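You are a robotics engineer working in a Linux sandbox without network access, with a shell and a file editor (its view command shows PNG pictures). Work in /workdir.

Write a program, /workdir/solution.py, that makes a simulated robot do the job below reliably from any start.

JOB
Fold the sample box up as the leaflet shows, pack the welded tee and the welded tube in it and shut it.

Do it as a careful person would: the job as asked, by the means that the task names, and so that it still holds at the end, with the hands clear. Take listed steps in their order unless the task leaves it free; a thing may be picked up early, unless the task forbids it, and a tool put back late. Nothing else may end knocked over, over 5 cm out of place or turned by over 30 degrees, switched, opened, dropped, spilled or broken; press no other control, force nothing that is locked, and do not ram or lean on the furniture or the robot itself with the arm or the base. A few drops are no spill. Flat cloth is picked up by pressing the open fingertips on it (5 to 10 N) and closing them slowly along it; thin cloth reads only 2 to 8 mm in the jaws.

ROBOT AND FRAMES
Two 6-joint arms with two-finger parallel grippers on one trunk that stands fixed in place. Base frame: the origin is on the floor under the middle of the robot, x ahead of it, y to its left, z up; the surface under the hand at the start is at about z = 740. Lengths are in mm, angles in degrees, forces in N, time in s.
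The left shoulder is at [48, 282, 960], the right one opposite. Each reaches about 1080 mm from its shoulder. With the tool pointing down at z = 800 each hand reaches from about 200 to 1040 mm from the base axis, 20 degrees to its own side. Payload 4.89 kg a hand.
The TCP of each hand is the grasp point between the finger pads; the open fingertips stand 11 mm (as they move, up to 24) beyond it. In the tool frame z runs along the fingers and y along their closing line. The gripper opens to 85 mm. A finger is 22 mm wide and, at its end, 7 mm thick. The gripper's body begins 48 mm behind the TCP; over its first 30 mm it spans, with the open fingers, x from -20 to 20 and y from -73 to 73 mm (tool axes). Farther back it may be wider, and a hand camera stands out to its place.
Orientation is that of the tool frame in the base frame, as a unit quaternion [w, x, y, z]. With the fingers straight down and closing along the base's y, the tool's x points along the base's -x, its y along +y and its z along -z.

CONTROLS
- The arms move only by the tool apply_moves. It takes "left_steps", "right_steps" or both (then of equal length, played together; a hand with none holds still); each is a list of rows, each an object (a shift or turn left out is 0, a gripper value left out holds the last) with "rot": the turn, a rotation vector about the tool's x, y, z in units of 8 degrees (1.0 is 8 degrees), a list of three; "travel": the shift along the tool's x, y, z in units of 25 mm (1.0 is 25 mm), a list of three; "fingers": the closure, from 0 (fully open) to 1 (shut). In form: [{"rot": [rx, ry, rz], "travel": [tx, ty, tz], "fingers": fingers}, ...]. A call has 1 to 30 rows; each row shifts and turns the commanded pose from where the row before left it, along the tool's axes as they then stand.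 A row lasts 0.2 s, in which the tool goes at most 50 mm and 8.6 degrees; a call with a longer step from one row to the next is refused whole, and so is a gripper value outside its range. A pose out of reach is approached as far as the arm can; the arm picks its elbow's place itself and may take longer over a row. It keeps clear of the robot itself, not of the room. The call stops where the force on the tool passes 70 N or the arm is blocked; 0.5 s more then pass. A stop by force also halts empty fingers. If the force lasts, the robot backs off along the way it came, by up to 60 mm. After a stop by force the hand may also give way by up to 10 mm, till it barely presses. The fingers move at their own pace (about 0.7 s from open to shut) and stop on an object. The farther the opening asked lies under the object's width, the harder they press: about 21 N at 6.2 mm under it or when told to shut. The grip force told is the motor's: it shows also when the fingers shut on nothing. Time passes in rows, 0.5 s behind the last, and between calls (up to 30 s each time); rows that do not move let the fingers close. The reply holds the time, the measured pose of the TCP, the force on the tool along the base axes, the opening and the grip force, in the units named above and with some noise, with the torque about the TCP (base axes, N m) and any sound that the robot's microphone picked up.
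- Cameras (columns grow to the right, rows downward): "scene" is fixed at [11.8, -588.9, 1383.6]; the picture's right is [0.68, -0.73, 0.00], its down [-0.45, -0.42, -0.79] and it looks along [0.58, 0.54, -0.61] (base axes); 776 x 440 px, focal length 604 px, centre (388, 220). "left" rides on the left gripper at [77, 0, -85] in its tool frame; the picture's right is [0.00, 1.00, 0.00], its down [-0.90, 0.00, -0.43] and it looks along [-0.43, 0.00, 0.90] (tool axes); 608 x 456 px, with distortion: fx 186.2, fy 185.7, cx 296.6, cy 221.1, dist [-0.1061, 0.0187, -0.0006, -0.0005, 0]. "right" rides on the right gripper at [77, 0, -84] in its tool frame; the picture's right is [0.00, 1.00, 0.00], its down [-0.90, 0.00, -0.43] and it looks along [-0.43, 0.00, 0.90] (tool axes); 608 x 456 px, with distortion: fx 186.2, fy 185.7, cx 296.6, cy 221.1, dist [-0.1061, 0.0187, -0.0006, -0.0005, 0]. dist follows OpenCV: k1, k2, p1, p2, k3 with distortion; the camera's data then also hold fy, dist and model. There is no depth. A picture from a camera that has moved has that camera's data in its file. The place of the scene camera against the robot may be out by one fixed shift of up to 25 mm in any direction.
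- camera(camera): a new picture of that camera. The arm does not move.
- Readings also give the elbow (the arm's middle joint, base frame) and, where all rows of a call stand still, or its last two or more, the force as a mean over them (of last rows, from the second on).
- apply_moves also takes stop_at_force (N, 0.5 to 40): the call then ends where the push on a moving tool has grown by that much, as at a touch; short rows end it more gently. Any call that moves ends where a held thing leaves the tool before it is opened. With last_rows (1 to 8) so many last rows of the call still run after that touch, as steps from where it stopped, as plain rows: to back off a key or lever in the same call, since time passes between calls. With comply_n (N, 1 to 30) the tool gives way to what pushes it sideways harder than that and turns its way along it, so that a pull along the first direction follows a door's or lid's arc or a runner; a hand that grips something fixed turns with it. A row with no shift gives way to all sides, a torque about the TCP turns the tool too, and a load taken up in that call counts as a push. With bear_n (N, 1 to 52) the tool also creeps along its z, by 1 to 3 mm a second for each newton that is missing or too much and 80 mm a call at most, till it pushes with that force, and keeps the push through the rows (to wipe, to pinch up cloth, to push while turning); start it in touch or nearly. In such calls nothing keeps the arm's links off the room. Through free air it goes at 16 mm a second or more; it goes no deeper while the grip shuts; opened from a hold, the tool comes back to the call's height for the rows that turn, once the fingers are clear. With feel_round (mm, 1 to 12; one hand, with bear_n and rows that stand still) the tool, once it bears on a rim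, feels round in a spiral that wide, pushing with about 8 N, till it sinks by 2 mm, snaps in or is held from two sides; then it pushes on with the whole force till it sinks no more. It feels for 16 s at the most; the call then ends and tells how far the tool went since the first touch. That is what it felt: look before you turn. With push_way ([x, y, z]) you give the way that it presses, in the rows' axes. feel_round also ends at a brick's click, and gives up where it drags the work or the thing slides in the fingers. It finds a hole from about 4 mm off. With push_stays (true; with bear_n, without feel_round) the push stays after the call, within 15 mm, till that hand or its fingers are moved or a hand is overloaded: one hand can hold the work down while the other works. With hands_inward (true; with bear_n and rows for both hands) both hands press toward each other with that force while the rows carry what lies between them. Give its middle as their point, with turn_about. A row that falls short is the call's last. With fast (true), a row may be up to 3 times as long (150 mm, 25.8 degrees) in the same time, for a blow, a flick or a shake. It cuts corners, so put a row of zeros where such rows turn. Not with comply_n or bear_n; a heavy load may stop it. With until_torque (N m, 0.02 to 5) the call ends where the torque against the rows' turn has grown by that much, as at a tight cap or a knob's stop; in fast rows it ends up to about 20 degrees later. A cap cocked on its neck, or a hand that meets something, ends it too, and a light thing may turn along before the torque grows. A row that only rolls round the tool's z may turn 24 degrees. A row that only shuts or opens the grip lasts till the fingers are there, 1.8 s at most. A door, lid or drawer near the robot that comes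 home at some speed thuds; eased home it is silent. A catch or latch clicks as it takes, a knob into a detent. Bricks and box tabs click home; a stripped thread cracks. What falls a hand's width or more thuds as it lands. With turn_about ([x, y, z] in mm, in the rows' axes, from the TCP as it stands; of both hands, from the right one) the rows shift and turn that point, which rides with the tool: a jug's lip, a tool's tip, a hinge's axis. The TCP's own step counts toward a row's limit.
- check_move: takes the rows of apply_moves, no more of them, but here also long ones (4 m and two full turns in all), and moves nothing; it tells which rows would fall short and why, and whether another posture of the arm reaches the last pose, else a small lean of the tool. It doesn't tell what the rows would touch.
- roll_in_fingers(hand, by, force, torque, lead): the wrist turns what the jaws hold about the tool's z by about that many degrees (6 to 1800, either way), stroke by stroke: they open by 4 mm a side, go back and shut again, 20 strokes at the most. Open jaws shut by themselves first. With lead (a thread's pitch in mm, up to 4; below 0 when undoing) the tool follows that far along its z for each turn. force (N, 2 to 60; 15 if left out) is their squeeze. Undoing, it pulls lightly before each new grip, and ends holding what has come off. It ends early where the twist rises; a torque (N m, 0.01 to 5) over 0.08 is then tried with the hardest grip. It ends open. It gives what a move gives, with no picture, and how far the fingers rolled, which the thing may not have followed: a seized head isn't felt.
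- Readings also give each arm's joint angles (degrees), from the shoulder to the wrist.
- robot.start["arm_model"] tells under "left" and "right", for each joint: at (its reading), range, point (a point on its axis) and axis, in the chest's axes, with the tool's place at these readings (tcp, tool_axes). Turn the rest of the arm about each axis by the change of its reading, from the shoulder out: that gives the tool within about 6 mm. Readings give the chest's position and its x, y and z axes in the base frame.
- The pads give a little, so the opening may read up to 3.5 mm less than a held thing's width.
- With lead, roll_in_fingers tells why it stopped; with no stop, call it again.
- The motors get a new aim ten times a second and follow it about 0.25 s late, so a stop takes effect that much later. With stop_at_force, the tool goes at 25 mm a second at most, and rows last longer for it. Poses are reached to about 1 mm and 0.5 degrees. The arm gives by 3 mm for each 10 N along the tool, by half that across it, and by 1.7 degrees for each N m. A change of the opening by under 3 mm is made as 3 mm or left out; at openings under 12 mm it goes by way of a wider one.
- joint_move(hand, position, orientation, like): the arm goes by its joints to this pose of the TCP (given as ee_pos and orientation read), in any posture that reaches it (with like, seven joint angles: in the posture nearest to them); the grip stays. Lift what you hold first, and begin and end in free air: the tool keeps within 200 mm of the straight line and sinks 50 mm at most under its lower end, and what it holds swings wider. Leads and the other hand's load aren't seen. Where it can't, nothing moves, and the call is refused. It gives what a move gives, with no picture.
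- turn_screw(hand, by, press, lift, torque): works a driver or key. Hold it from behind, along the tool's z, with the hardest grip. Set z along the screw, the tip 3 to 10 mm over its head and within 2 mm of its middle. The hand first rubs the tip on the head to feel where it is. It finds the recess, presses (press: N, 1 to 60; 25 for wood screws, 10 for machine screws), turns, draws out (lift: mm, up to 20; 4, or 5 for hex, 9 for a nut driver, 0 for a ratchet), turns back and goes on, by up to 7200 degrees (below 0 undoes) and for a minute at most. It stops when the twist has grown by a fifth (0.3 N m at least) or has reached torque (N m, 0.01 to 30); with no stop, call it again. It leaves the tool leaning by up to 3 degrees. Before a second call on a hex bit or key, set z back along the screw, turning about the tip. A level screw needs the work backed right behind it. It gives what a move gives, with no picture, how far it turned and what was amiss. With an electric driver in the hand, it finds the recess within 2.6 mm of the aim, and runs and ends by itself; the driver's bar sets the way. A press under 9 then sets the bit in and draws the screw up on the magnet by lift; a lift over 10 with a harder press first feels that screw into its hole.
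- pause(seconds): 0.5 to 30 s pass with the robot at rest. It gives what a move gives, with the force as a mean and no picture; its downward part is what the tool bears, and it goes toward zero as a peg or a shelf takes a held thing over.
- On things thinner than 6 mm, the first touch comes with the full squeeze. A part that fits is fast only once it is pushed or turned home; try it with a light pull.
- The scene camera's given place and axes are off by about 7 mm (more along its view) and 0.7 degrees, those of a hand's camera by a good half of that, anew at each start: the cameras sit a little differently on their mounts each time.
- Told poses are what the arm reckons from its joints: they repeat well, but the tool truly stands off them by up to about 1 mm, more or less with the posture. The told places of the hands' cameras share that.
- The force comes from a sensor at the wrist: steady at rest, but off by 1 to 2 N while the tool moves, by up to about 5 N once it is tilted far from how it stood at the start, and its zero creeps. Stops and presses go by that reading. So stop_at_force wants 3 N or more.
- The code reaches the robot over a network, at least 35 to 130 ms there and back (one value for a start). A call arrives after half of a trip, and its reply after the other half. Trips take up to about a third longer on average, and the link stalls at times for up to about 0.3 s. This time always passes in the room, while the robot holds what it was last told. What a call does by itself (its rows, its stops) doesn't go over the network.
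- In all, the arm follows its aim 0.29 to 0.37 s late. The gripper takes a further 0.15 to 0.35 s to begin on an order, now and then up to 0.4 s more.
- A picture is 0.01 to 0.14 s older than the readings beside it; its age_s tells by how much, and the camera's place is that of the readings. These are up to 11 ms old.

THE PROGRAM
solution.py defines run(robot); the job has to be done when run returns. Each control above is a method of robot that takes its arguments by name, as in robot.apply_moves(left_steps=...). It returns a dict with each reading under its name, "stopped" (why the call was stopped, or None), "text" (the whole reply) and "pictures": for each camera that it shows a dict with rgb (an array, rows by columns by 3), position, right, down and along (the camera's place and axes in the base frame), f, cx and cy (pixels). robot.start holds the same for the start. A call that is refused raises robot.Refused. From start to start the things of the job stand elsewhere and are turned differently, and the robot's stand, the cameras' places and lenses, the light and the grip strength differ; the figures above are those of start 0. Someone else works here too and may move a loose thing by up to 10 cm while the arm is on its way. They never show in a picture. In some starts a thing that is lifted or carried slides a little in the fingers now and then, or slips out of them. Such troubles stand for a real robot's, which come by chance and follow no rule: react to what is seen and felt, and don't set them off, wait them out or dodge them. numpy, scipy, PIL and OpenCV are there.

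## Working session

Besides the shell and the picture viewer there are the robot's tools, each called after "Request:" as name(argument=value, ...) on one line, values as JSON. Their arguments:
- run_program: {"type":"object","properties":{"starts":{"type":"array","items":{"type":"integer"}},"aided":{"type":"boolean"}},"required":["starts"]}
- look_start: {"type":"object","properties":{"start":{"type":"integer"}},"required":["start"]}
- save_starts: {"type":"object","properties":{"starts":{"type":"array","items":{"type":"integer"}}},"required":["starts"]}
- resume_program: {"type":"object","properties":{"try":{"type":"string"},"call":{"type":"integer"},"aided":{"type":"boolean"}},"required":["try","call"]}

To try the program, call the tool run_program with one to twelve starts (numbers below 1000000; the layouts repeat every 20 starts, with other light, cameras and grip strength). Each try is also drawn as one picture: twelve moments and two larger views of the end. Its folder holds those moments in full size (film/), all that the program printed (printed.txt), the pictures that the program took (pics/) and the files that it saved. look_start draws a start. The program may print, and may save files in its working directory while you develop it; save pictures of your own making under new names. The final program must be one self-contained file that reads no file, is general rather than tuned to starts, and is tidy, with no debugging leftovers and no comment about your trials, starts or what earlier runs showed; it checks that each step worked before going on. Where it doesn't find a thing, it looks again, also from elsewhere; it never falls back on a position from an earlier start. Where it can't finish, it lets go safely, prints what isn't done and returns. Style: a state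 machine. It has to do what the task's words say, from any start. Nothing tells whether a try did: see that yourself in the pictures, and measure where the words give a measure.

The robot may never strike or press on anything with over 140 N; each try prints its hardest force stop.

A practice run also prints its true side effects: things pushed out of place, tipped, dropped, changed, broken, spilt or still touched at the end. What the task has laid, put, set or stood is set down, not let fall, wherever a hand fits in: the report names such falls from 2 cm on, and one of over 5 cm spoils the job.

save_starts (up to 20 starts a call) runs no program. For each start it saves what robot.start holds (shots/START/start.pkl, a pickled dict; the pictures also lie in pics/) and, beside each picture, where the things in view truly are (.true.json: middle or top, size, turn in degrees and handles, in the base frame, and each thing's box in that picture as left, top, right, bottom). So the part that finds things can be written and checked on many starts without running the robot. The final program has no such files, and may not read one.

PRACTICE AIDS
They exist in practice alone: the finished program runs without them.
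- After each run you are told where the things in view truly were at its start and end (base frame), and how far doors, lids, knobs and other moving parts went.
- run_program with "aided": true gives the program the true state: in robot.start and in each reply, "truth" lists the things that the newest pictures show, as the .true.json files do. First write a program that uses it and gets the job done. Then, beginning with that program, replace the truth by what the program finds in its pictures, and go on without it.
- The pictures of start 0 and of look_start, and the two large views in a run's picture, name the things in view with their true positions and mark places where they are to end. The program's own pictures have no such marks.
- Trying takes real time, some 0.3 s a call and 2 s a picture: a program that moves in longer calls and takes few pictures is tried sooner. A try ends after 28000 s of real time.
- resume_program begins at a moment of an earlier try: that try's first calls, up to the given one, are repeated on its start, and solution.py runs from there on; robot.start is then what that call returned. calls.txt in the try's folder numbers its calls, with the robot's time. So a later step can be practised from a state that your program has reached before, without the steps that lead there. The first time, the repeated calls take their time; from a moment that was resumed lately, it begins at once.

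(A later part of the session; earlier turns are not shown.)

View /workdir/tmp/m.png

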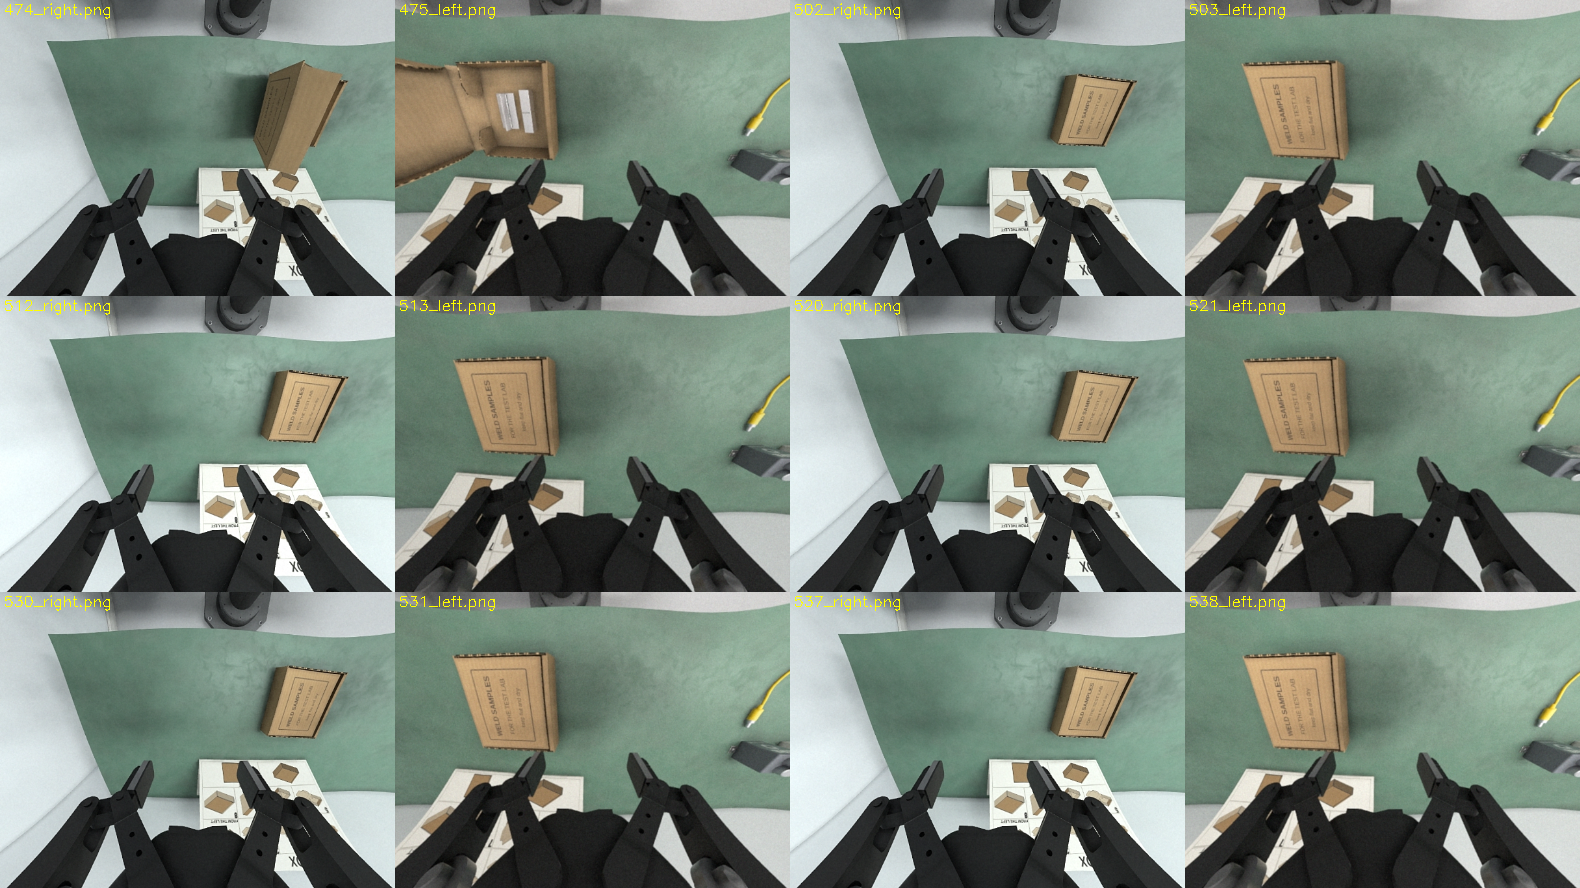

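```bash
cd /workdir && sed -n 1,520p solution.py
```

```text
"""Folds the sample box up as its leaflet shows, packs the welded tee and the welded tube, and shuts it.

One hand works from the front wall's end of the blank and the other from the lid's end; as a rule one of them pins the
box down while the other bends a crease. A model of the blank, fitted to the hand cameras' pictures after each fold,
tells where the box is and how far its creases stand.
"""
import collections
import copy
import functools
import itertools

import cv2
import numpy as np
from scipy.spatial.transform import Rotation
from scipy.stats import siegelslopes

TABLE = 740.0   # the height of the table's top
CARD = 3.0      # the card's thickness
WALL = 52.0     # the height of the folded box's front wall
INSET = 162.0   # how far from the table's edge the box is folded: a finger fits on either side of the flat blank
NEAR, FAR = 305.0, 860.0   # how near to and how far from its first axis an arm reaches straight down to the table
ACROSS = 370.0  # how far the front end's hand may go toward the lid's end without meeting the other hand
X, Y, UP = np.eye(3)


class Trouble(Exception):
    """A step did not work."""


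def sind(a):
    return np.sin(np.radians(a))


def cosd(a):
    return np.cos(np.radians(a))


def unit(v):
    return np.asarray(v, float) / np.linalg.norm(v)


def rotation(vector):
    """The matrix of a rotation vector in degrees."""
    return cv2.Rodrigues(np.radians(np.array(vector, float)))[0]


def rotvec(R):
    return np.degrees(Rotation.from_matrix(R).as_rotvec())


def ray(a):
    """The direction that rises by an angle from y toward z."""
    return np.array([0, cosd(a), sind(a)])


def finger_reach(width):
    """How far the fingertips stand beyond the TCP at this opening."""
    return np.sqrt(57.15 ** 2 - (width / 2 - 4.9) ** 2) - 32.9


def tool_pose(tips, pointing=-UP, camera=-X, width=0, edge=0):
    z = unit(pointing)
    x = unit(camera - z * np.dot(camera, z))
    return tips - z * finger_reach(width) - x * edge, np.column_stack([x, np.cross(z, x), z])


# ---------------------------------------------------------------------------------------------- pictures

class View:
    """A picture, sorted by colour, and the camera that took it."""

    TABLE_SHARES = np.array([0.305, 0.370, 0.325])

    def __init__(self, picture, mount, greenness=0.035):
        self.picture, self.mount = picture, mount
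        self.axes = np.column_stack([picture[k] for k in ('right', 'down', 'along')])
        self.focal = np.array([picture['f'], picture.get('fy', picture['f'])])
        self.centre = np.array([picture['cx'], picture['cy']])
        self.dist = np.array(picture.get('dist', [0] * 5), float)
        rgb = picture['rgb'].astype(np.float32) + 1
        shares = rgb / rgb.sum(2, keepdims=True)
        green = (shares[..., 1] - shares[..., 0] > 0.035) & (shares[..., 1] > shares[..., 2]) & (rgb.sum(2) > 120)
        if green.sum() > 500:
            rgb *= (self.TABLE_SHARES / np.median(shares[green], axis=0)).astype(np.float32)
        self.rgb = rgb
        soft = cv2.GaussianBlur(rgb, (0, 0), 0.8)
        total = soft.sum(2)
        red, yellow = (soft[..., 0] - soft[..., 1]) / total, (soft[..., 1] - soft[..., 2]) / total
        self.table = (red < -greenness) & (yellow > 0.01) & (total > 90)
        self.card = (red > 0.025) & (red < 0.14) & (yellow > 0.04) & (yellow < 0.16) & (total > 70)
        self.other = ~self.table & ~self.card & (total > 150)

    def in_glare(self):
        """The same view with paler green counted as table, as it looks round bright steel."""
        return View(self.picture, self.mount, 0.02)

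    def without(self, outlines):
        """The same view with a known thing counted as table, so that what lies against it stands out."""
        view, known = copy.copy(self), cv2.dilate(self.cover(outlines), np.ones((3, 3), np.uint8)) > 0
        view.other, view.table = self.other & ~known, self.table | known
        return view

    def frame(self):
        """The camera's place and axes, corrected by what is known of its mount."""
        return self.picture['position'] + self.axes @ self.mount[:3], self.axes @ rotation(self.mount[3:])

    def project(self, points):
        place, axes = self.frame()
        p = (points - place) @ axes
        x, y = np.moveaxis(p[..., :2] / np.maximum(p[..., 2:], 1.0), -1, 0)
        shrink = np.minimum(1, 3 / np.maximum(np.hypot(x, y), 1e-9))
        x, y = x * shrink, y * shrink
        k1, k2, p1, p2, k3 = self.dist
        r = x * x + y * y
        g = 1 + r * (k1 + r * (k2 + r * k3))
        bent = np.stack([x * g + 2 * p1 * x * y + p2 * (r + 2 * x * x), y * g + p1 * (r + 2 * y * y) + 2 * p2 * x * y], -1)
        return bent * self.focal + self.centre

    @staticmethod
    def sample(image, pixels, outside=0):
        pixels = pixels.astype(np.float32)
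        return cv2.remap(np.asarray(image, np.float32), pixels[..., 0], pixels[..., 1], cv2.INTER_LINEAR,
                         borderMode=cv2.BORDER_CONSTANT, borderValue=outside)

    def cover(self, outlines):
        """The pixels that these flat outlines in space cover."""
        mask = np.zeros(self.card.shape, np.uint8)
        for outline in outlines:
            cv2.fillPoly(mask, [np.round(self.project(outline) * 16).astype(np.int32)], 1, shift=4)
        return mask

    @staticmethod
    def total(votes, cover):
        return cv2.mean(votes, cover)[0] * cv2.countNonZero(cover)

    def rim(self, pixels, normals, reach):
        """Along each normal, where card gives way to table (in pixels from the point), or nan."""
        steps = np.arange(-reach - 3, reach + 3.1, 0.5)
        line = pixels[:, None] + steps[:, None] * normals[:, None]
        aside = normals[:, None, ::-1] * [1, -1]
        colour = sum(self.sample(self.rgb, line + k * aside) for k in (-1, 0, 1))
        redness = colour[..., 0] - 0.8 * colour[..., 1]
        fall = (redness[:, :-4] - redness[:, 4:])[:, 3:-3]
        before, peak, after = fall[:, :-2], fall[:, 1:-1], fall[:, 2:]
        fits = (self.sample(self.card, line)[:, :-12] > 0.5) & (self.sample(self.table, line)[:, 12:] > 0.5)
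        fits &= (peak >= before) & (peak >= after) & (peak > 15)
        places = steps[6:-6] + 0.25 * (after - before) / np.maximum(2 * peak - before - after, 1e-3)
        best = np.arange(len(pixels)), np.argmax(peak * fits * (1 - 0.3 * abs(steps[6:-6]) / reach), axis=1)
        return np.where(fits[best], places[best], np.nan)


class TableMap:
    """What some views show of the table's plane, on a grid."""

    CELL = 3.0
    GRID = np.stack(np.meshgrid(np.arange(150, 1000, CELL), np.arange(-750, 750, CELL), [TABLE], indexing='ij'), -1)[:, :, 0]

    def __init__(self, views, height=0):
        self.table = self.card = self.other = False
        for view in views:
            pixels = view.project(self.GRID + UP * height)
            self.table = self.table | (view.sample(view.table, pixels) > 0.9)
            self.card = self.card | (view.sample(view.card, pixels) > 0.9)
            self.other = self.other | (view.sample(view.other, pixels) > 0.5)

    def bare(self, points):
        cells = np.round((points - self.GRID[0, 0])[:, :2] / self.CELL).astype(int)
        return bool(np.all((cells >= 0) & (cells < self.table.shape)) and self.table[tuple(cells.T)].mean() > 0.99)

    def front_edge(self, y):
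        """The x of the table's front edge at a y, and how the edge is turned."""
        first = np.argmax(self.table, axis=0)
        columns = [j for j, i in enumerate(first) if i > 3 and self.table[i:i + 8, j].all() and not self.card[:i, j].any()]
        if len(columns) < 60:
            raise Trouble('the edge of the table is not to be seen')
        points = self.GRID[first[columns], columns]
        slope, offset = siegelslopes(points[:, 0], points[:, 1] - y)
        for _ in range(2):
            near = abs(points[:, 0] - offset - slope * (points[:, 1] - y)) < 6
            slope, offset = np.polyfit(points[near, 1] - y, points[near, 0], 1)
        return offset, -np.degrees(np.arctan(slope))

    def bulky(self):
        """The cells of all that hides the table and is too broad for a part, such as the leaflet."""
        disc = cv2.getStructuringElement(cv2.MORPH_ELLIPSE, (23, 23))
        return cv2.morphologyEx((~self.table).astype(np.uint8), cv2.MORPH_OPEN, disc) > 0

    def patches(self, mask, thinnest):
        """The points of each patch in a mask, the largest patch first."""
        size = int(thinnest / self.CELL) | 1
        mask = cv2.morphologyEx(mask.astype(np.uint8), cv2.MORPH_OPEN, np.ones((size, size), np.uint8))
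        count, labels = cv2.connectedComponents(mask)
        return sorted((self.GRID[labels == i] for i in range(1, count)), key=len, reverse=True)


def climb(score, state, steps, halvings):
    """Changes values of a state, in ever finer steps, as long as that raises the score."""
    best = score()
    for scale in 0.5 ** np.arange(halvings + 1):
        rising = True
        while rising:
            rising = False
            for name, sign in itertools.product(steps, (1, -1)):
                before = state[name]
                state[name] += sign * scale * steps[name]
                value = score()
                if value > best:
                    best, rising = value, True
                else:
                    state[name] = before
    return best


# ---------------------------------------------------------------------------------------------- the box

class Panel:
    """One flat piece of the blank, in the flat blank's frame: x across, y toward the lid, 0 amid the floor."""

    def __init__(self, parent, hinge, outward, corners):
        self.parent = parent
        self.hinge = np.array([*hinge, CARD / 2])
        self.axis = np.cross([*outward, 0], UP)
        corners = np.array(corners, float)
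        ends = np.roll(corners, -1, axis=0)
        sense = np.sign(np.sum(corners[:, 0] * ends[:, 1] - corners[:, 1] * ends[:, 0]))
        outline, points, normals = [], [], []
        for a, b in zip(corners, ends):
            length = np.linalg.norm(b - a)
            outline += list(np.linspace(a, b, int(length / 25) + 1, endpoint=False))
            along = np.linspace(a, b, 2 * int(length / 6) + 1)[1::2]
            points += list(along)
            normals += [sense * np.array([b[1] - a[1], a[0] - b[0], 0]) / length] * len(along)
        self.outline, self.points = (np.column_stack([p, np.full(len(p), CARD / 2)]) for p in (outline, points))
        self.normals = np.array(normals)


def lay_out_blank():
    def both(half):
        return half + [(-x, y) for x, y in reversed(half)]

    panels = {
        'floor': Panel(None, (0, 0), (0, 0), both([(91.5, -81.5), (91.5, 81.5)])),
        'front': Panel('floor', (0, -81.5), (0, -1), both([(92.5, -81.5), (92.5, -130.6)])),
        'top': Panel('front', (0, -130.6), (0, -1), both([(88.5, -130.6), (88.3, -137.3)])),
        'inner': Panel('top', (0, -137.3), (0, -1), both([(88.3, -137.3), (85.2, -183.8), (67, -183.8), (66, -186.7),
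                                                          (34, -186.7), (33, -183.8)])),
        'back': Panel('floor', (0, 81.5), (0, 1), both([(91.5, 81.5), (91.5, 130.7)])),
        'lid': Panel('back', (0, 130.7), (0, 1), both([(87, 130.7), (87, 283.8)])),
        'flap': Panel('lid', (0, 283.8), (0, 1), both([(81.5, 283.8), (70.5, 323.6)])),
    }
    for s, mark in ((1, '+'), (-1, '-')):
        def mirrored(corners):
            return [(s * x, y) for x, y in corners]

        side = 'side' + mark
        panels[side] = Panel('floor', (s * 91.5, 0), (s, 0), mirrored([(91.5, -78.3), (140, -78.3), (140, 78.3), (91.5, 78.3)]))
        panels['front ear' + mark] = Panel(side, (0, -78.3), (0, -1), mirrored(
            [(94.5, -78.3), (138, -78.3), (138, -117.5), (127.5, -137.3), (94.5, -137.3)]))
        panels['back ear' + mark] = Panel(side, (0, 78.3), (0, 1), mirrored(
            [(94.5, 78.3), (138, 78.3), (138, 115), (127.5, 134.3), (94.5, 134.3)]))
        panels['wing' + mark] = Panel('lid', (s * 87, 0), (s, 0), mirrored(
            [(87, 137), (95, 138.7), (102, 143.7), (109.5, 151.3), (114.5, 158.4), (127.2, 180.6), (127.2, 260.5), (87, 276.5)]))
    return panels


PANELS = lay_out_blank()
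POSE = ('x', 'y', 'yaw')


class Box:
    """Where the box is and how far each crease is folded, in degrees from flat.

    Its frame has x away from the robot and y toward the lid, so it is a mirror image when the lid is to the right.
    """

    def __init__(self, x, y, yaw, lid_side):
        self.lid_side = lid_side
        self.state = dict.fromkeys(PANELS, 0.0) | {'x': x, 'y': y, 'yaw': yaw}

    def way(self, vector):
        return self.axes() @ vector

    def axes(self):
        return rotation(UP * self.state['yaw']) * [1, self.lid_side, 1]

    def at(self, point):
        return self.way(point) + [self.state['x'], self.state['y'], TABLE]

    def local(self, points):
        return (points - self.at([0, 0, 0])) @ self.axes()

    def pose(self, point, pointing=-UP, camera=-X, width=0, edge=0):
        """The TCP's pose with the fingertips at a point: their middle, or a place `edge` mm toward the camera."""
        return tool_pose(self.at(point), self.way(pointing), self.way(camera), width, edge)

    def jaws(self, point, lean, width=0, aside=0):
        """The same with the wrist leaning to the front, for a place `aside` mm toward the finger on the lid's side."""
        return self.pose(point - aside * ray(lean), ray(lean - 90), width=width)

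    def covers(self, point):
        """Whether a point of the table is on the card, or near it."""
        x, y, _ = self.local(point)
        return abs(x) < 170 and -220 < y < 360

    def frames(self):
        """Each panel's rotation and shift, from the flat blank's frame to the base frame."""
        frames = {'floor': (self.axes(), self.at([0, 0, 0]))}
        for name, panel in PANELS.items():
            if panel.parent:
                R, t = frames[panel.parent]
                turned = R @ rotation(panel.axis * self.state[name])
                frames[name] = turned, t + (R - turned) @ panel.hinge
        return frames

    def outlines(self):
        return [PANELS[name].outline @ R.T + t for name, (R, t) in self.frames().items()]

    def height(self, name):
        """How far a panel stands up from the table."""
        R, t = self.frames()[name]
        return np.max(PANELS[name].outline @ R[2] + t[2]) - TABLE

    def lid_angles(self):
        return self.state['back'], self.state['lid'], self.state['flap']

    def edges(self):
        """Points along all panels' edges, their outward normals and their panels' normals."""
        rows = [(PANELS[name].points @ R.T + t, PANELS[name].normals @ R.T, np.tile(R[:, 2], (len(PANELS[name].points), 1)))
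                for name, (R, t) in self.frames().items()]
        return [np.vstack(column) for column in zip(*rows)]

    def overlap(self, views):
        """A score of how well the box covers card, and not table, in the views."""
        rim = np.ones((5, 5), np.uint8)
        votes = [cv2.erode(view.card.astype(np.uint8), rim) - 0.2 * view.other - view.table for view in views]

        def score():
            outlines = self.outlines()
            return sum(view.total(vote, view.cover(outlines)) for view, vote in zip(views, votes))
        return score

    def search(self, views):
        """Finds the pose roughly, from up to a hand's breadth off."""
        return climb(self.overlap(views), self.state, {'x': 24, 'y': 24, 'yaw': 8}, 3)

    def scan(self, views, crease):
        """Sets a crease to the angle that suits the views best, near its present one if they do not tell."""
        score, present = self.overlap(views), self.state[crease]

        def rate(angle):
            self.state[crease] = angle
            return score() - 2 * abs(angle - present)
        self.state[crease] = float(max([present, *range(-48 if 'ear' in crease else 0, 112, 3)], key=rate))

    def silhouette(self, view):
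        """The edge points on the box's outline in a view: their numbers, faces, pixels and outward normals."""
        points, normals, faces = self.edges()
        middle = view.project(points)
        along = view.project(points + np.cross(normals, faces)) - middle
        out = along[:, ::-1] * [1, -1] / (np.linalg.norm(along, axis=1, keepdims=True) + 1e-9)
        cover = view.cover(self.outlines())
        covered = view.sample(cover, middle[:, None] + np.array([-3, 3, -5, 5])[:, None] * out[:, None], 1)
        lead = covered[:, ::2].sum(1) - covered[:, 1::2].sum(1)
        lead = np.where(lead == 0, np.sum((view.project(points + normals) - middle) * out, 1), lead)
        out *= np.sign(lead)[:, None]
        free = np.where(lead > 0, covered[:, 1::2].sum(1), covered[:, ::2].sum(1)) < 0.2
        face = np.sign(np.sum((view.project(points + faces) - middle) * out, 1)) * CARD / 2
        kept = np.flatnonzero(free & (np.linalg.norm(along, axis=1) > 0.15))
        return kept, face[kept, None], view.project((points + faces * face[:, None])[kept]), out[kept]

    def refine(self, views, names, mount=None):
        """Fits these values of the state, and a camera's mount, to the card's outline; returns the share that matches."""
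        values = np.array([self.state[name] for name in names] + ([] if mount is None else list(mount)), float)
        spread = np.array([15] * len(names) + ([] if mount is None else [5] * 3 + [0.6] * 3))
        expected = values.copy()
        expected[len(names):] = 0

        def offsets(values, matches):
            self.state.update(zip(names, values))
            if mount is not None:
                mount[:] = values[len(names):]
            points, _, faces = self.edges()
            return np.concatenate([np.sum((view.project(points[kept] + faces[kept] * face) - seen) * out, 1)
                                   for view, kept, face, seen, out in matches])

        for reach in (8, 5, 3, 2, 2):
            matches, judged = [], 0
            for view in views:
                kept, face, pixels, out = self.silhouette(view)
                if len(kept):
                    shift = view.rim(pixels, out, reach)
                    hit = np.isfinite(shift)
                    matches.append((view, kept[hit], face[hit], (pixels + shift[:, None] * out)[hit], out[hit]))
                    near = view.sample(view.card | view.table, pixels[:, None] + np.array([[-3], [3]]) * out[:, None])
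                    judged += np.sum(hit | (near.min(1) > 0.5))
            if sum(len(match[1]) for match in matches) < 20:
                return 0.0
            errors = offsets(values, matches)
            slopes = np.column_stack([(offsets(values + step, matches) - errors) / 0.01 for step in 0.01 * np.eye(len(values))])
            change = np.zeros(len(values))
            for _ in range(4):
                weights = 1 / (1 + ((errors + slopes @ change) / (reach / 4)) ** 2)
                change = np.linalg.solve((slopes.T * weights) @ slopes + np.diag(1 / spread ** 2),
                                         (expected - values) / spread ** 2 - (slopes.T * weights) @ errors)
            values = values + change
            errors = offsets(values, matches)
        return np.sum(abs(errors) < 1.2) / judged

    def measure(self, views, creases):
        """Fits the box to new views, as it is expected to be and from further off; tells whether it matches them."""
        expected, score, fits = dict(self.state), self.overlap(views), []
        for effort in range(3):
            self.state = dict(expected)
            if effort == 2:
                self.search(views)
            for crease in list(creases) * effort:
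                self.scan(views, crease)
            if self.refine(views, POSE + creases) > 0.6:
                fits.append((score() - 60 * effort, self.state))
        self.state = max(fits, key=lambda fit: fit[0])[1] if fits else expected
        return bool(fits)


def find_blank(views):
    """The flat blank, roughly, wherever it lies and whichever way; None if the views do not show it."""
    chart = TableMap(views)
    patches = chart.patches(chart.card & ~chart.table, 20)
    if not patches or len(patches[0]) * chart.CELL ** 2 < 30000:
        return None
    middle = patches[0].mean(0)
    guesses = []
    for yaw, lid_side in itertools.product(range(-75, 90, 15), (1, -1)):
        box = Box(0, 0, yaw, lid_side)
        box.state['x'], box.state['y'], _ = middle - box.way([0, 50, 0])
        guesses.append(box)
    guesses.sort(key=lambda box: -box.overlap(views)())
    return max((next(box for box in guesses if box.lid_side == side) for side in (1, -1)), key=lambda box: box.search(views))


# ---------------------------------------------------------------------------------------------- the parts

TEE = np.array([(-20, 0), (20, 0), (20, 3), (5, 3), (1.5, 6.5), (1.5, 21), (-1.5, 21), (-1.5, 6.5), (-5, 3), (-20, 3)])
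TOPPLED_TEE = (TEE - [20, 3]) @ rotation(UP * 135.8)[:2, :2] - [13.3, 0]
TUBE = np.array([(-10, 0), (10, 0), (10, 20), (-10, 20)])
SHAPES = {  # each part's length, and the cross-sections of the ways it can lie, with their odds
    'tee': (80, [(TEE, 1), (TOPPLED_TEE, 0.9), (TOPPLED_TEE * [-1, 1], 0.9)]),
    'tube': (90, [(TUBE, 1)]),
}
OTHER = {'tee': 'tube', 'tube': 'tee'}


class Part:
    """A welded sample lying at some level above the table: a cross-section drawn out along its yaw."""

    def __init__(self, length, section, level, x, y, yaw):
        self.length, self.section, self.level = length, section, level
        self.toppled = section[:, 1].max() > 25
        self.state = {'x': x, 'y': y, 'yaw': yaw}
        self.match = 0.0

    def middle(self):
        return np.array([self.state['x'], self.state['y'], TABLE])

    def distance(self, other):
        return np.linalg.norm(self.middle() - other.middle())

    def corners(self):
        ends = [np.column_stack([np.full(len(self.section), s * self.length / 2), self.section]) for s in (1, -1)]
        return np.vstack(ends) @ rotation(UP * self.state['yaw']).T + self.middle() + UP * self.level

    def outlines(self):
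        a, b = np.split(self.corners(), 2)
        return [a, b, *np.stack([a, b, np.roll(b, 1, axis=0), np.roll(a, 1, axis=0)], axis=1)]

    def fit(self, view, odds=1):
        """Fits the pose to a view; `match` tells how well shape and picture cover each other, if all of it is in view."""
        ground = view.table | view.card
        votes = view.other - 1.0 * ground
        climb(lambda: view.total(votes, view.cover(self.outlines())), self.state, {'x': 4, 'y': 4, 'yaw': 4}, 3)
        cover = view.cover(self.outlines())
        if cover[10:-10, 10:-10].sum() == cover.sum():
            around = cv2.dilate(cover, np.ones((13, 13), np.uint8)) > cv2.dilate(cover, np.ones((3, 3), np.uint8))
            self.match = odds * np.sum(view.other & (cover > 0)) / (cover.sum() + np.sum(around & ~ground) + 1)
        return self


def sightings(view, station, name, level=0):
    """All that could be this part lying at a level above the table, by itself or against something, in a view."""
    chart = TableMap([view], level + 10)
    length, stances = SHAPES[name]
    trust = {cv2.minAreaRect(patch[:, :2].astype(np.float32)): weight
             for weight, mask in ((0.92, chart.other & ~chart.bulky()), (1, chart.other)) for patch in chart.patches(mask, 9)}
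    parts = []
    for ((x, y), sizes, angle), weight in trust.items():
        if 60 < max(sizes) < 140 and min(sizes) < 80 and np.linalg.norm([x, y, TABLE] - view.frame()[0]) < 700:
            yaw = angle + 90 * (sizes[1] > sizes[0])
            parts += [Part(length, section, level, x, y, yaw).fit(view, weight * odds) for section, odds in stances]
    return [part for part in parts if part.match > 0.6 and station.local(part.middle())[0] > 10 - INSET]


# ---------------------------------------------------------------------------------------------- the arms

class Hand:
    """One arm. It keeps the pose that it was last told to take, since rows are steps from there."""

    def __init__(self, robot, name):
        self.robot, self.name = robot, name
        self.side = 1 if name == 'left' else -1
        self.foot = np.array([60, 420 * self.side, TABLE])
        self.reading = robot.start
        self.mount = np.zeros(6)
        self.carrying = False
        self.clicks = 0   # how many clicks were heard while this hand worked
        self.p, self.R = self.measured()

    def note(self, reading):
        self.reading = reading
        self.clicks += sum(line.count('click') for line in reading['text'].splitlines() if line.startswith('heard'))

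    def read(self, what):
```

```bash
cd /workdir && sed -n 520,980p solution.py
```

```text
    def read(self, what):
        return np.array(self.reading[f'{self.name}_{what}'], float)

    def measured(self):
        return self.read('ee_pos'), Rotation.from_quat(np.roll(self.read('orientation'), -1)).as_matrix()

    def opening(self):
        return float(self.read('gripper_width'))

    def tips(self):
        p, R = self.measured()
        return p + R[:, 2] * finger_reach(self.opening())

    def shifted(self, shift):
        return self.p + shift, self.R

    def drawn_back(self, distance):
        return self.shifted(-distance * self.R[:, 2])

    def distance(self, point):
        """How far a point of the table is from the arm's first axis."""
        return np.linalg.norm(point - self.foot)

    def downward(self, point):
        """How to point the fingers to get down to the table: with a slight lean where the elbow would fold too far."""
        return -UP + unit(self.foot - point) * np.clip((NEAR - self.distance(point)) / 250, 0, 0.27)

    def view(self):
        return View(self.robot.camera(camera=self.name)['pictures'][self.name], self.mount)

    def pause(self, seconds):
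        self.note(self.robot.pause(seconds=seconds))

    def path(self, poses, step):
        path = [(self.p, self.R)]
        for p, R in poses:
            start, axes = path[-1]
            turn = rotvec(axes.T @ R)
            count = int(max(1, np.ceil(np.linalg.norm(p - start) / step), np.ceil(np.linalg.norm(turn) / 7)))
            path += [(start + (p - start) * t, axes @ rotation(turn * t)) for t in np.arange(1, count + 1) / count]
        return path[1:]

    def play(self, path, width=None, **options):
        """Runs along a path, a row to each pose; tells why it was stopped, if it was."""
        while path:
            count = -(-len(path) // -(-len(path) // 30))
            rows = []
            for p, R in path[:count]:
                rows.append({'travel': (self.R.T @ (p - self.p) / 25).tolist(), 'rot': (rotvec(self.R.T @ R) / 8).tolist()})
                self.p, self.R = p, R
            if width is not None:
                rows[0]['fingers'] = float(1 - width / 85)
            self.note(self.robot.apply_moves(**{f'{self.name}_steps': rows}, **options))
            stopped = self.reading['stopped']
            if stopped:
                self.p, self.R = self.measured()
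                if self.carrying or 'held thing' not in stopped:
                    return stopped
                # Card that was only pressed between the fingers has been left behind on purpose: go on from here.
                gaps = [np.linalg.norm(p - self.p) + np.linalg.norm(rotvec(self.R.T @ R)) for p, R in path[:count]]
                count = int(np.argmin(gaps))
                path = self.path(path[count:count + 1], 25) + path[count + 1:]
            else:
                path = path[count:]
        return None

    def move(self, *poses, step=8.0, width=None, rest=0, **options):
        """Goes through the poses; it may bend card on the way."""
        path = self.path(poses or [(self.p, self.R)], step)
        stopped = self.play(path + path[-1:] * rest, width, **options)
        if stopped:
            raise Trouble(f'the {self.name} hand was stopped ({stopped})')

    def grip(self, width):
        self.move(width=width, rest=4)
        return self.opening()

    def fly(self, *poses, step=35.0, width=None):
        """Goes through free air, and makes up for what the arm is off at the end."""
        for _ in range(3):
            self.move(*poses, step=step, width=width)
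            p, R = self.measured()
            if np.linalg.norm(p - self.p) < 1.5 and np.linalg.norm(rotvec(R.T @ self.R)) < 0.7:
                return
            self.p, self.R = p, R
            poses, width = poses[-1:], None
        raise Trouble(f'the {self.name} hand does not get to its place')

    def hop(self, pose):
        """Goes to a pose with the fingers open: up first, then across, then down."""
        p, R = pose
        top = max(p[2], self.p[2])
        if np.linalg.norm(p - self.p) > 3:
            self.fly(self.shifted(UP * (top - self.p[2])), (np.array([*p[:2], top]), R), pose, width=85)

    def touch(self, pose, force=5.0, step=3.0):
        """Goes toward a pose until it meets something; tells whether it did."""
        stopped = self.play(self.path([pose], step), stop_at_force=force)
        if stopped and 'held thing' in stopped:
            raise Trouble('the part slipped out of the fingers')
        return bool(stopped)

    def slip_in(self, pose):
        """Brings the open fingers round something, and gives up if they run into it."""
        if self.touch(pose, force=10, step=5):
            raise Trouble(f'the {self.name} fingers ran into something')

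    def bear(self, force, way, *poses, step=8.0):
        """Pushes along a way of the base frame with a force, through the poses and after them."""
        self.move(*poses, step=step, rest=0 if poses else 3, bear_n=force, push_stays=True, push_way=(self.R.T @ way).tolist())
        self.p = self.measured()[0]

    def retreat(self):
        """Sets down what it carries, lets go, and draws back and up, from wherever it is."""
        self.pause(0.5)
        self.p, self.R = self.measured()
        if self.carrying and self.opening() > 1.2:
            self.play(self.path([self.shifted(UP * (TABLE + 2 - self.tips()[2]))], 3), stop_at_force=4)
        self.carrying = False
        if self.opening() < 45:
            self.grip(self.opening() + 14)
        if self.tips()[2] < TABLE + 250:
            self.move(self.drawn_back(50))
            self.p = self.measured()[0]
            self.fly(self.shifted(UP * np.clip(TABLE + 170 - self.tips()[2], 10, 120)))


# ---------------------------------------------------------------------------------------------- the folds
# Points are in the box's frame, in mm. Creased card springs back by about two fifths of its bend, so each
# crease is bent well past where it is to stay, and held there for a while.

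def hold(hand, box, point, lean, force):
    """Pins the box down with both open fingers, the wrist leaning out of the other hand's way."""
    def pose(height):
        return box.pose(point + UP * height, ray(lean - 90), -np.sign(lean) * Y, 68, 11)

    hand.fly(pose(105), pose(62 if point[2] < 10 else 12), width=68)
    if not hand.touch(pose(-5), step=5) or box.local(hand.tips())[2] > point[2] + 11 * sind(abs(lean)) + 5:
        raise Trouble('the fingers did not come down on the card as expected')
    hand.bear(force, -UP)


def release(hand):
    hand.move(hand.shifted(UP * 20), step=5)
    hand.p = hand.measured()[0]
    hand.fly(hand.shifted(UP * 90))


def press_flat(hand, box, point, force, camera=-X, width=0):
    def pose(z):
        return tool_pose(box.at(point + UP * z), hand.downward(box.at(point)), box.way(camera), width)

    hand.fly(pose(110), pose(65 if box.state['side-'] or box.state['side+'] else 15), width=width)
    if not hand.touch(pose(-3), step=5) or box.local(hand.tips())[2] > 8:
        raise Trouble('the fingers did not come down on the card as expected')
    hand.bear(force, -UP)


def slide(hand, box, shift, y=0):
    """Slides the box over the table under two fingers, set abreast so that the drag does not fold them."""
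    way = shift @ box.axes()
    press_flat(hand, box, y * Y, 15, -way * np.sign(way @ [1, 0.3, 0]), 70)
    hand.bear(15, -UP, hand.shifted(shift), step=6)
    box.state['x'] += shift[0]
    box.state['y'] += shift[1]
    release(hand)


def swing(pivot, hand, box, angle):
    """Turns the box about one hand's shut fingers, the other hand leading the flat lid round."""
    press_flat(pivot, box, -40 * Y, 6)
    press_flat(hand, box, 260 * Y, 25)
    centre = box.at(-40 * Y)
    turns = [rotation(UP * angle * t) for t in np.linspace(0, 1, 7)[1:]]
    hand.bear(25, -UP, *[(centre + R @ (hand.p - centre), R @ hand.R) for R in turns], step=6)
    box.state['yaw'] += angle
    release(hand)
    release(pivot)


def scoop(hand, box, edge, outward, radius, height, camera=-X):
    """Lifts a flat panel: the back of the shut fingers presses on its edge and draws it up by friction."""
    def pose(gap, z):
        return box.pose(edge + outward * (gap + 6.5) + UP * z, camera=camera)

    def arc(z):
        return box.way(outward * np.sqrt(radius ** 2 - z ** 2) + UP * z)

    hand.fly(pose(6, 100), pose(6, 8), width=0)
    if not hand.touch(pose(6, -6), step=1.5):
        raise Trouble('there is no table beside the edge')
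    ground = box.local(hand.tips())[2]
    if ground > 2:
        raise Trouble('the fingers came down on something beside the edge')
    hand.move(pose(6, ground - 0.3), pose(-1, ground - 0.3), step=3)
    inward = -box.way(outward)
    hand.bear(17, inward)
    heights = height * np.linspace(0, 1, 20 + height // 10)[1:] ** 1.6
    hand.bear(17, inward, *[hand.shifted(arc(z) - arc(0)) for z in heights])
    hand.pause(3)
    hand.move(hand.shifted(-inward * 30), step=5)
    hand.p = hand.measured()[0]
    hand.fly(hand.shifted(UP * 80))


def bend_side(hand, box, s, top=165):
    """Sweeps a lifted side wall over toward the floor."""
    hinge, outward = np.array([91.5 * s, 20, 1.5]), s * X

    def pose(out, up):
        return box.pose(hinge + outward * out + UP * up, camera=Y)

    def arc(a):
        if a < 90:
            return pose(49.5 * cosd(a) + 9, max(40.5 * sind(a) - 8, 0))
        return pose(40.5 * cosd(a) + 1.5 * sind(a) + 6.5, 40.5 * sind(a) - 1.5 * cosd(a))

    hand.fly(pose(63.5, 100), pose(63.5, 0.5), width=0)
    hand.move(*[arc(a) for a in range(15, 131, 5)])
    hand.move(*[arc(a) for a in range(135, top + 1, 5)], rest=1)
    hand.pause(15)
    hand.move(*[arc(a) for a in range(top, 109, -5)], pose(4, 45), pose(16, 55), step=4)
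    hand.fly(pose(25, 110))


def bend_ear(hand, box, sx, sy, top=155):
    """Sweeps an ear inward with the pad of the outer finger."""
    def pose(a, z=None):
        along, face = np.array([-sx * sind(a), sy * cosd(a), 0]), np.array([-sx * cosd(a), -sy * sind(a), 0])
        z = np.interp(a, [70, 120], [6.5, 18]) if z is None else z
        finger = ([91.5 * sx, 78.3 * sy, z] + np.interp(a, [20, 70], [42, 34]) * along
                  - (1.5 + 3.5 * abs(face[0]) + 11 * abs(face[1])) * face)
        return box.pose(finger - sx * X * 26, camera=sy * Y, width=45)

    hand.fly(pose(-50, 70), width=45)
    hand.move(pose(-50), step=15)
    hand.move(*[pose(a) for a in range(-40, 41, 10)], step=5)
    hand.move(*[pose(a) for a in range(50, top + 1, 5)], step=6, rest=2)
    hand.move(*[pose(a) for a in range(top, 69, -10)], step=6)
    hand.fly(pose(70, 90))


def raise_front(hand, box):
    """Takes the lifted inner wall by its faces and stands the front wall up with it."""
    def pose(a, width=0):
        inner = 50 + a * 40 / 90
        point = [0, -81.5, 1.5] + 49.1 * ray(180 - a) + 6.7 * ray(180 - (a + inner) / 2) + (22 - a / 22) * ray(180 - inner)
        return box.jaws(point, 90 - inner, width)

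    start = box.state['front'] if box.state['front'] > 10 else 0
    p, R = pose(start, 40)
    hand.fly((p + box.way([0, -35, 80]), R), (p + box.way([0, -35, 0]), R), width=40)
    hand.slip_in((p, R))
    hand.move(pose(start), width=0, rest=5)
    if not 1.2 < hand.opening() < 6:
        raise Trouble('the inner wall is not between the fingers')
    hand.move(*[pose(a) for a in np.linspace(start, 90, 19)[1:]], step=5)
    hand.pause(5)
    hand.move(pose(90, 25), width=25, rest=3)
    hand.move(pose(50, 25))
    hand.fly(hand.drawn_back(50))


def crease_front(hand, box):
    """Pushes the inner wall over, close to its root, so that of the two creases there the front wall's takes the bend."""
    def pose(a):
        point = [0, -81.5, 50.6] + 6.7 * ray(90 - 0.75 * a) + 12 * ray(90 - a) + (1.5 + 6.5 * abs(sind(a - 70))) * ray(180 - a)
        return box.jaws(point, 20)

    p, R = pose(0)
    hand.fly(hand.shifted(box.way([0, -30, 0])), (p + box.way([0, -75, 0]), R), width=0)
    hand.move((p, R))
    hand.move(*[pose(a) for a in range(10, 111, 10)], box.jaws(np.array([0, -61, 44]), 20), step=2)
    hand.pause(10)
    hand.move(*[pose(a) for a in range(110, 29, -10)], step=4)
    hand.move(hand.shifted(box.way([0, -75, 0])))


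def roll_front(hand, box):
    """With one finger behind the front wall, the other rolls the inner wall down over the ears."""
    def pose(y, z, lean, width):
        return box.jaws(np.array([0, y, z]), lean, width, -width / 2)

    hand.fly(pose(-165, 42, 45, 34), width=34)
    hand.move(pose(-83.5, 42, 45, 34), step=5)
    hand.move(*[pose(-83.5, z, lean, 34) for z, lean in ((42, 30), (40, 15), (34, 0), (24, 0))], pose(-83.5, 24, 0, 26), step=3)
    hand.grip(26)
    hand.move(pose(-83.5, 9, 0, 26), pose(-83.5, 9, 0, 20), step=3)
    hand.grip(0)
    hand.move(pose(-83.5, 9, 0, 12), step=1, rest=4)
    hand.move(pose(-83.5, 12, 0, 10), step=1, rest=4)
    thickness = hand.opening()
    hand.grip(30)
    hand.fly(hand.shifted(UP * 90))
    if not 6.5 < thickness < 11.5:
        raise Trouble(f'the rolled front wall is {thickness:.0f} mm thick')


def seat_front(hand, box):
    """Presses on the wall's top, in the middle and if need be over each tab, till both tabs click into their slots."""
    for x in (0, 50, -50):
        hand.fly(box.pose([x, -76, 100]), box.pose([x, -76, 57]), width=0)
        hand.bear(20, -UP)
        hand.pause(10)
        hand.move(box.pose([x, -76, 70]), step=4)
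        hand.fly(box.pose([x, -76, 110]))
        if hand.clicks >= 2:
            return
    raise Trouble('the tabs did not both click into their slots')


def along_lid(back, lid, distance):
    return [0, 81.5, 1.5] + 49.2 * ray(back) + distance * ray(back + lid)


def along_flap(back, lid, flap, distance):
    return along_lid(back, lid, 153.1) + distance * ray(back + lid + flap)


def flap_pose(box, back, lid, flap, distance=8):
    return box.jaws(along_flap(back, lid, flap, distance), back + lid + flap - 90)


def steer(hand, box, start, end, count, distance=8, step=12):
    """Leads the pinched flap from one set of angles (back wall, lid, flap) to another."""
    hand.move(*[flap_pose(box, *angles, distance) for angles in np.linspace(start, end, count + 1)[1:]], step=step)


def pinch(hand, what):
    if not 1.2 < hand.grip(0) < 6:
        raise Trouble(f'the {what} is not between the fingers')


def take_flap(hand, box, distance):
    """Pinches the flap, which has to be off the table; returns the angles that back wall, lid and flap then have."""
    back, lid, flap = box.lid_angles()
    if back + lid + flap < 45:
        _, y, z = along_flap(back, lid, flap, 40)
        p, R = box.jaws(np.array([0, y + 28, max(z - 22, 7.5)]), -45, 50, 25)
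        hand.fly((p + UP * 85, R), (p, R), width=50)
        hand.slip_in((p - box.way(50 * Y), R))
        back, lid = back + 2, max(lid, 18 - back)
        flap = 45 - back - lid
        hand.move(flap_pose(box, back, lid, flap, distance), step=6)
    else:
        hand.fly(flap_pose(box, back, lid, flap, 85), width=60)
        hand.slip_in(flap_pose(box, back, lid, flap, distance))
    pinch(hand, 'flap')
    return back, lid, flap


def raise_back(hand, box):
    """Bends the back wall up by the flap, and then the lid's crease."""
    steer(hand, box, take_flap(hand, box, 8), (90, 26, 5), 20, step=14)
    hand.pause(15)
    steer(hand, box, (90, 26, 5), (50, 70, 5), 8, step=10)
    hand.pause(10)
    steer(hand, box, (50, 70, 5), (50, 38, 5), 8, step=14)
    hand.grip(60)
    hand.p = hand.measured()[0]
    hand.fly(hand.drawn_back(80))


def twist_wing(hand, box, s):
    """Pinches a wing from the flap's end and turns it about its crease."""
    back, lid = box.state['back'], box.state['lid']

    def pose(a, distance=105):
        out = cosd(a) * s * X + sind(a) * ray(back + lid + 90)
        return box.pose(along_lid(back, lid, distance) + 87 * s * X + 28 * out, -ray(back + lid), -s * out)

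    start = np.clip(box.state['wing+' if s > 0 else 'wing-'], 0, 70)
    hand.fly(pose(start, 235), pose(start, 170), width=70)
    hand.slip_in(pose(start))
    pinch(hand, 'wing')
    hand.move(*[pose(a) for a in np.linspace(start, 105, 22)[1:]])
    hand.pause(3)
    hand.move(*[pose(a) for a in range(100, 59, -5)])
    hand.grip(22)
    hand.move(pose(60, 235), step=15)


def squeeze_wing(hand, box, s):
    """Lays a half bent wing flat on the lid between the fingers."""
    back, lid = box.state['back'], box.state['lid']
    up, face = ray(back + lid), ray(back + lid + 90)

    def pose(out, inward, width, distance=108):
        point = along_lid(back, lid, distance) + (87 + out) * s * X + inward * face
        return box.pose(point, -cosd(15) * up - sind(15) * s * X, -X, width, 11 * s)

    hand.fly(pose(40, 2, 46, 235), pose(40, 2, 46), width=46)
    hand.move(pose(0, 2, 46), step=6)
    hand.move(pose(-8, 6, 46), step=3)
    hand.move(pose(-8, 10, 28), step=1.5, width=28, rest=3)
    hand.move(pose(-20, 8, 28), step=3)
    thickness = hand.grip(0)
    hand.pause(10)
    hand.grip(36)
    hand.move(pose(30, 8, 36), step=6)
    hand.move(pose(30, 8, 36, 235), step=15)
    if not 4 < thickness < 14:
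        raise Trouble('wing and lid were not both between the fingers')


def bend_wing(hand, box, s):
    twist_wing(hand, box, s)
    squeeze_wing(hand, box, s)


def bend_flap(hand, box):
    back, lid, flap = take_flap(hand, box, 12)
    steer(hand, box, (back, lid, flap), (25, 20, 100), 24, 12, 10)
    hand.pause(1)
    steer(hand, box, (25, 20, 100), (0.8 * back + 5, 0.8 * lid + 4, 55), 11, 12, 10)
    hand.grip(30)
    hand.move(hand.drawn_back(60), step=10)


def lower_lid(hand, box):
    """One open finger pushes the lid over, while the other comes to stand the back wall upright."""
    def pose(back, lid, gap=0):
        return box.jaws(along_lid(back, lid, 68) + (1.5 + gap) * ray(back + lid - 90), -40, 75, -41.5)

    start = box.state['back'], box.state['lid']
    p, R = pose(*start, 60)
    hand.fly((p + UP * 150, R), (p, R), width=75)
    hand.move(*[pose(*angles) for angles in np.linspace(start, (90, 43), 4)], pose(90, 55), step=6)


def tilt_lid(hand, box, lean):
    """Rocks about the finger on the back wall, so that the other finger brings the lid further down."""
    hand.move(box.jaws(np.array([0, 84, 36]), -lean, 75, 37.5), step=3)


def tuck_flap(hand, box):
    """Pushes the flap in behind the front wall, and the lid down with it."""
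    def pose(lid, flap, gap=0):
        return box.jaws(along_flap(90, lid, flap, 33) + (1.5 + gap) * ray(lid + flap), 35, 0, 6.5)

    rest = box.state['flap']
    hand.fly(hand.shifted(box.way([0, -40, 40])), pose(60, rest, 40), pose(60, rest, 8), width=0)
    hand.move(*[pose(*angles) for angles in ((60, rest), (60, 75), (60, 95), (62, 110), (69, 110), (75, 108))], step=3)


def above_lid(box, z):
    return box.jaws(np.array([0, -55, z]), 20)


def press_lid(hand, box):
    """Presses the lid home, its flap being tucked in."""
    hand.fly(above_lid(box, 100), width=0)
    if hand.touch(above_lid(box, 50), force=12) and box.local(hand.tips())[2] > 58:
        raise Trouble('the lid does not go down')
    hand.pause(10)
    hand.move(above_lid(box, 70), step=3)


def shut_lid(front, box, back):
    """Brings the lid over from behind, tucks the flap in from the front, and presses the lid home."""
    hold(front, box, np.array([0, -78.5, WALL]), 45, 20)
```

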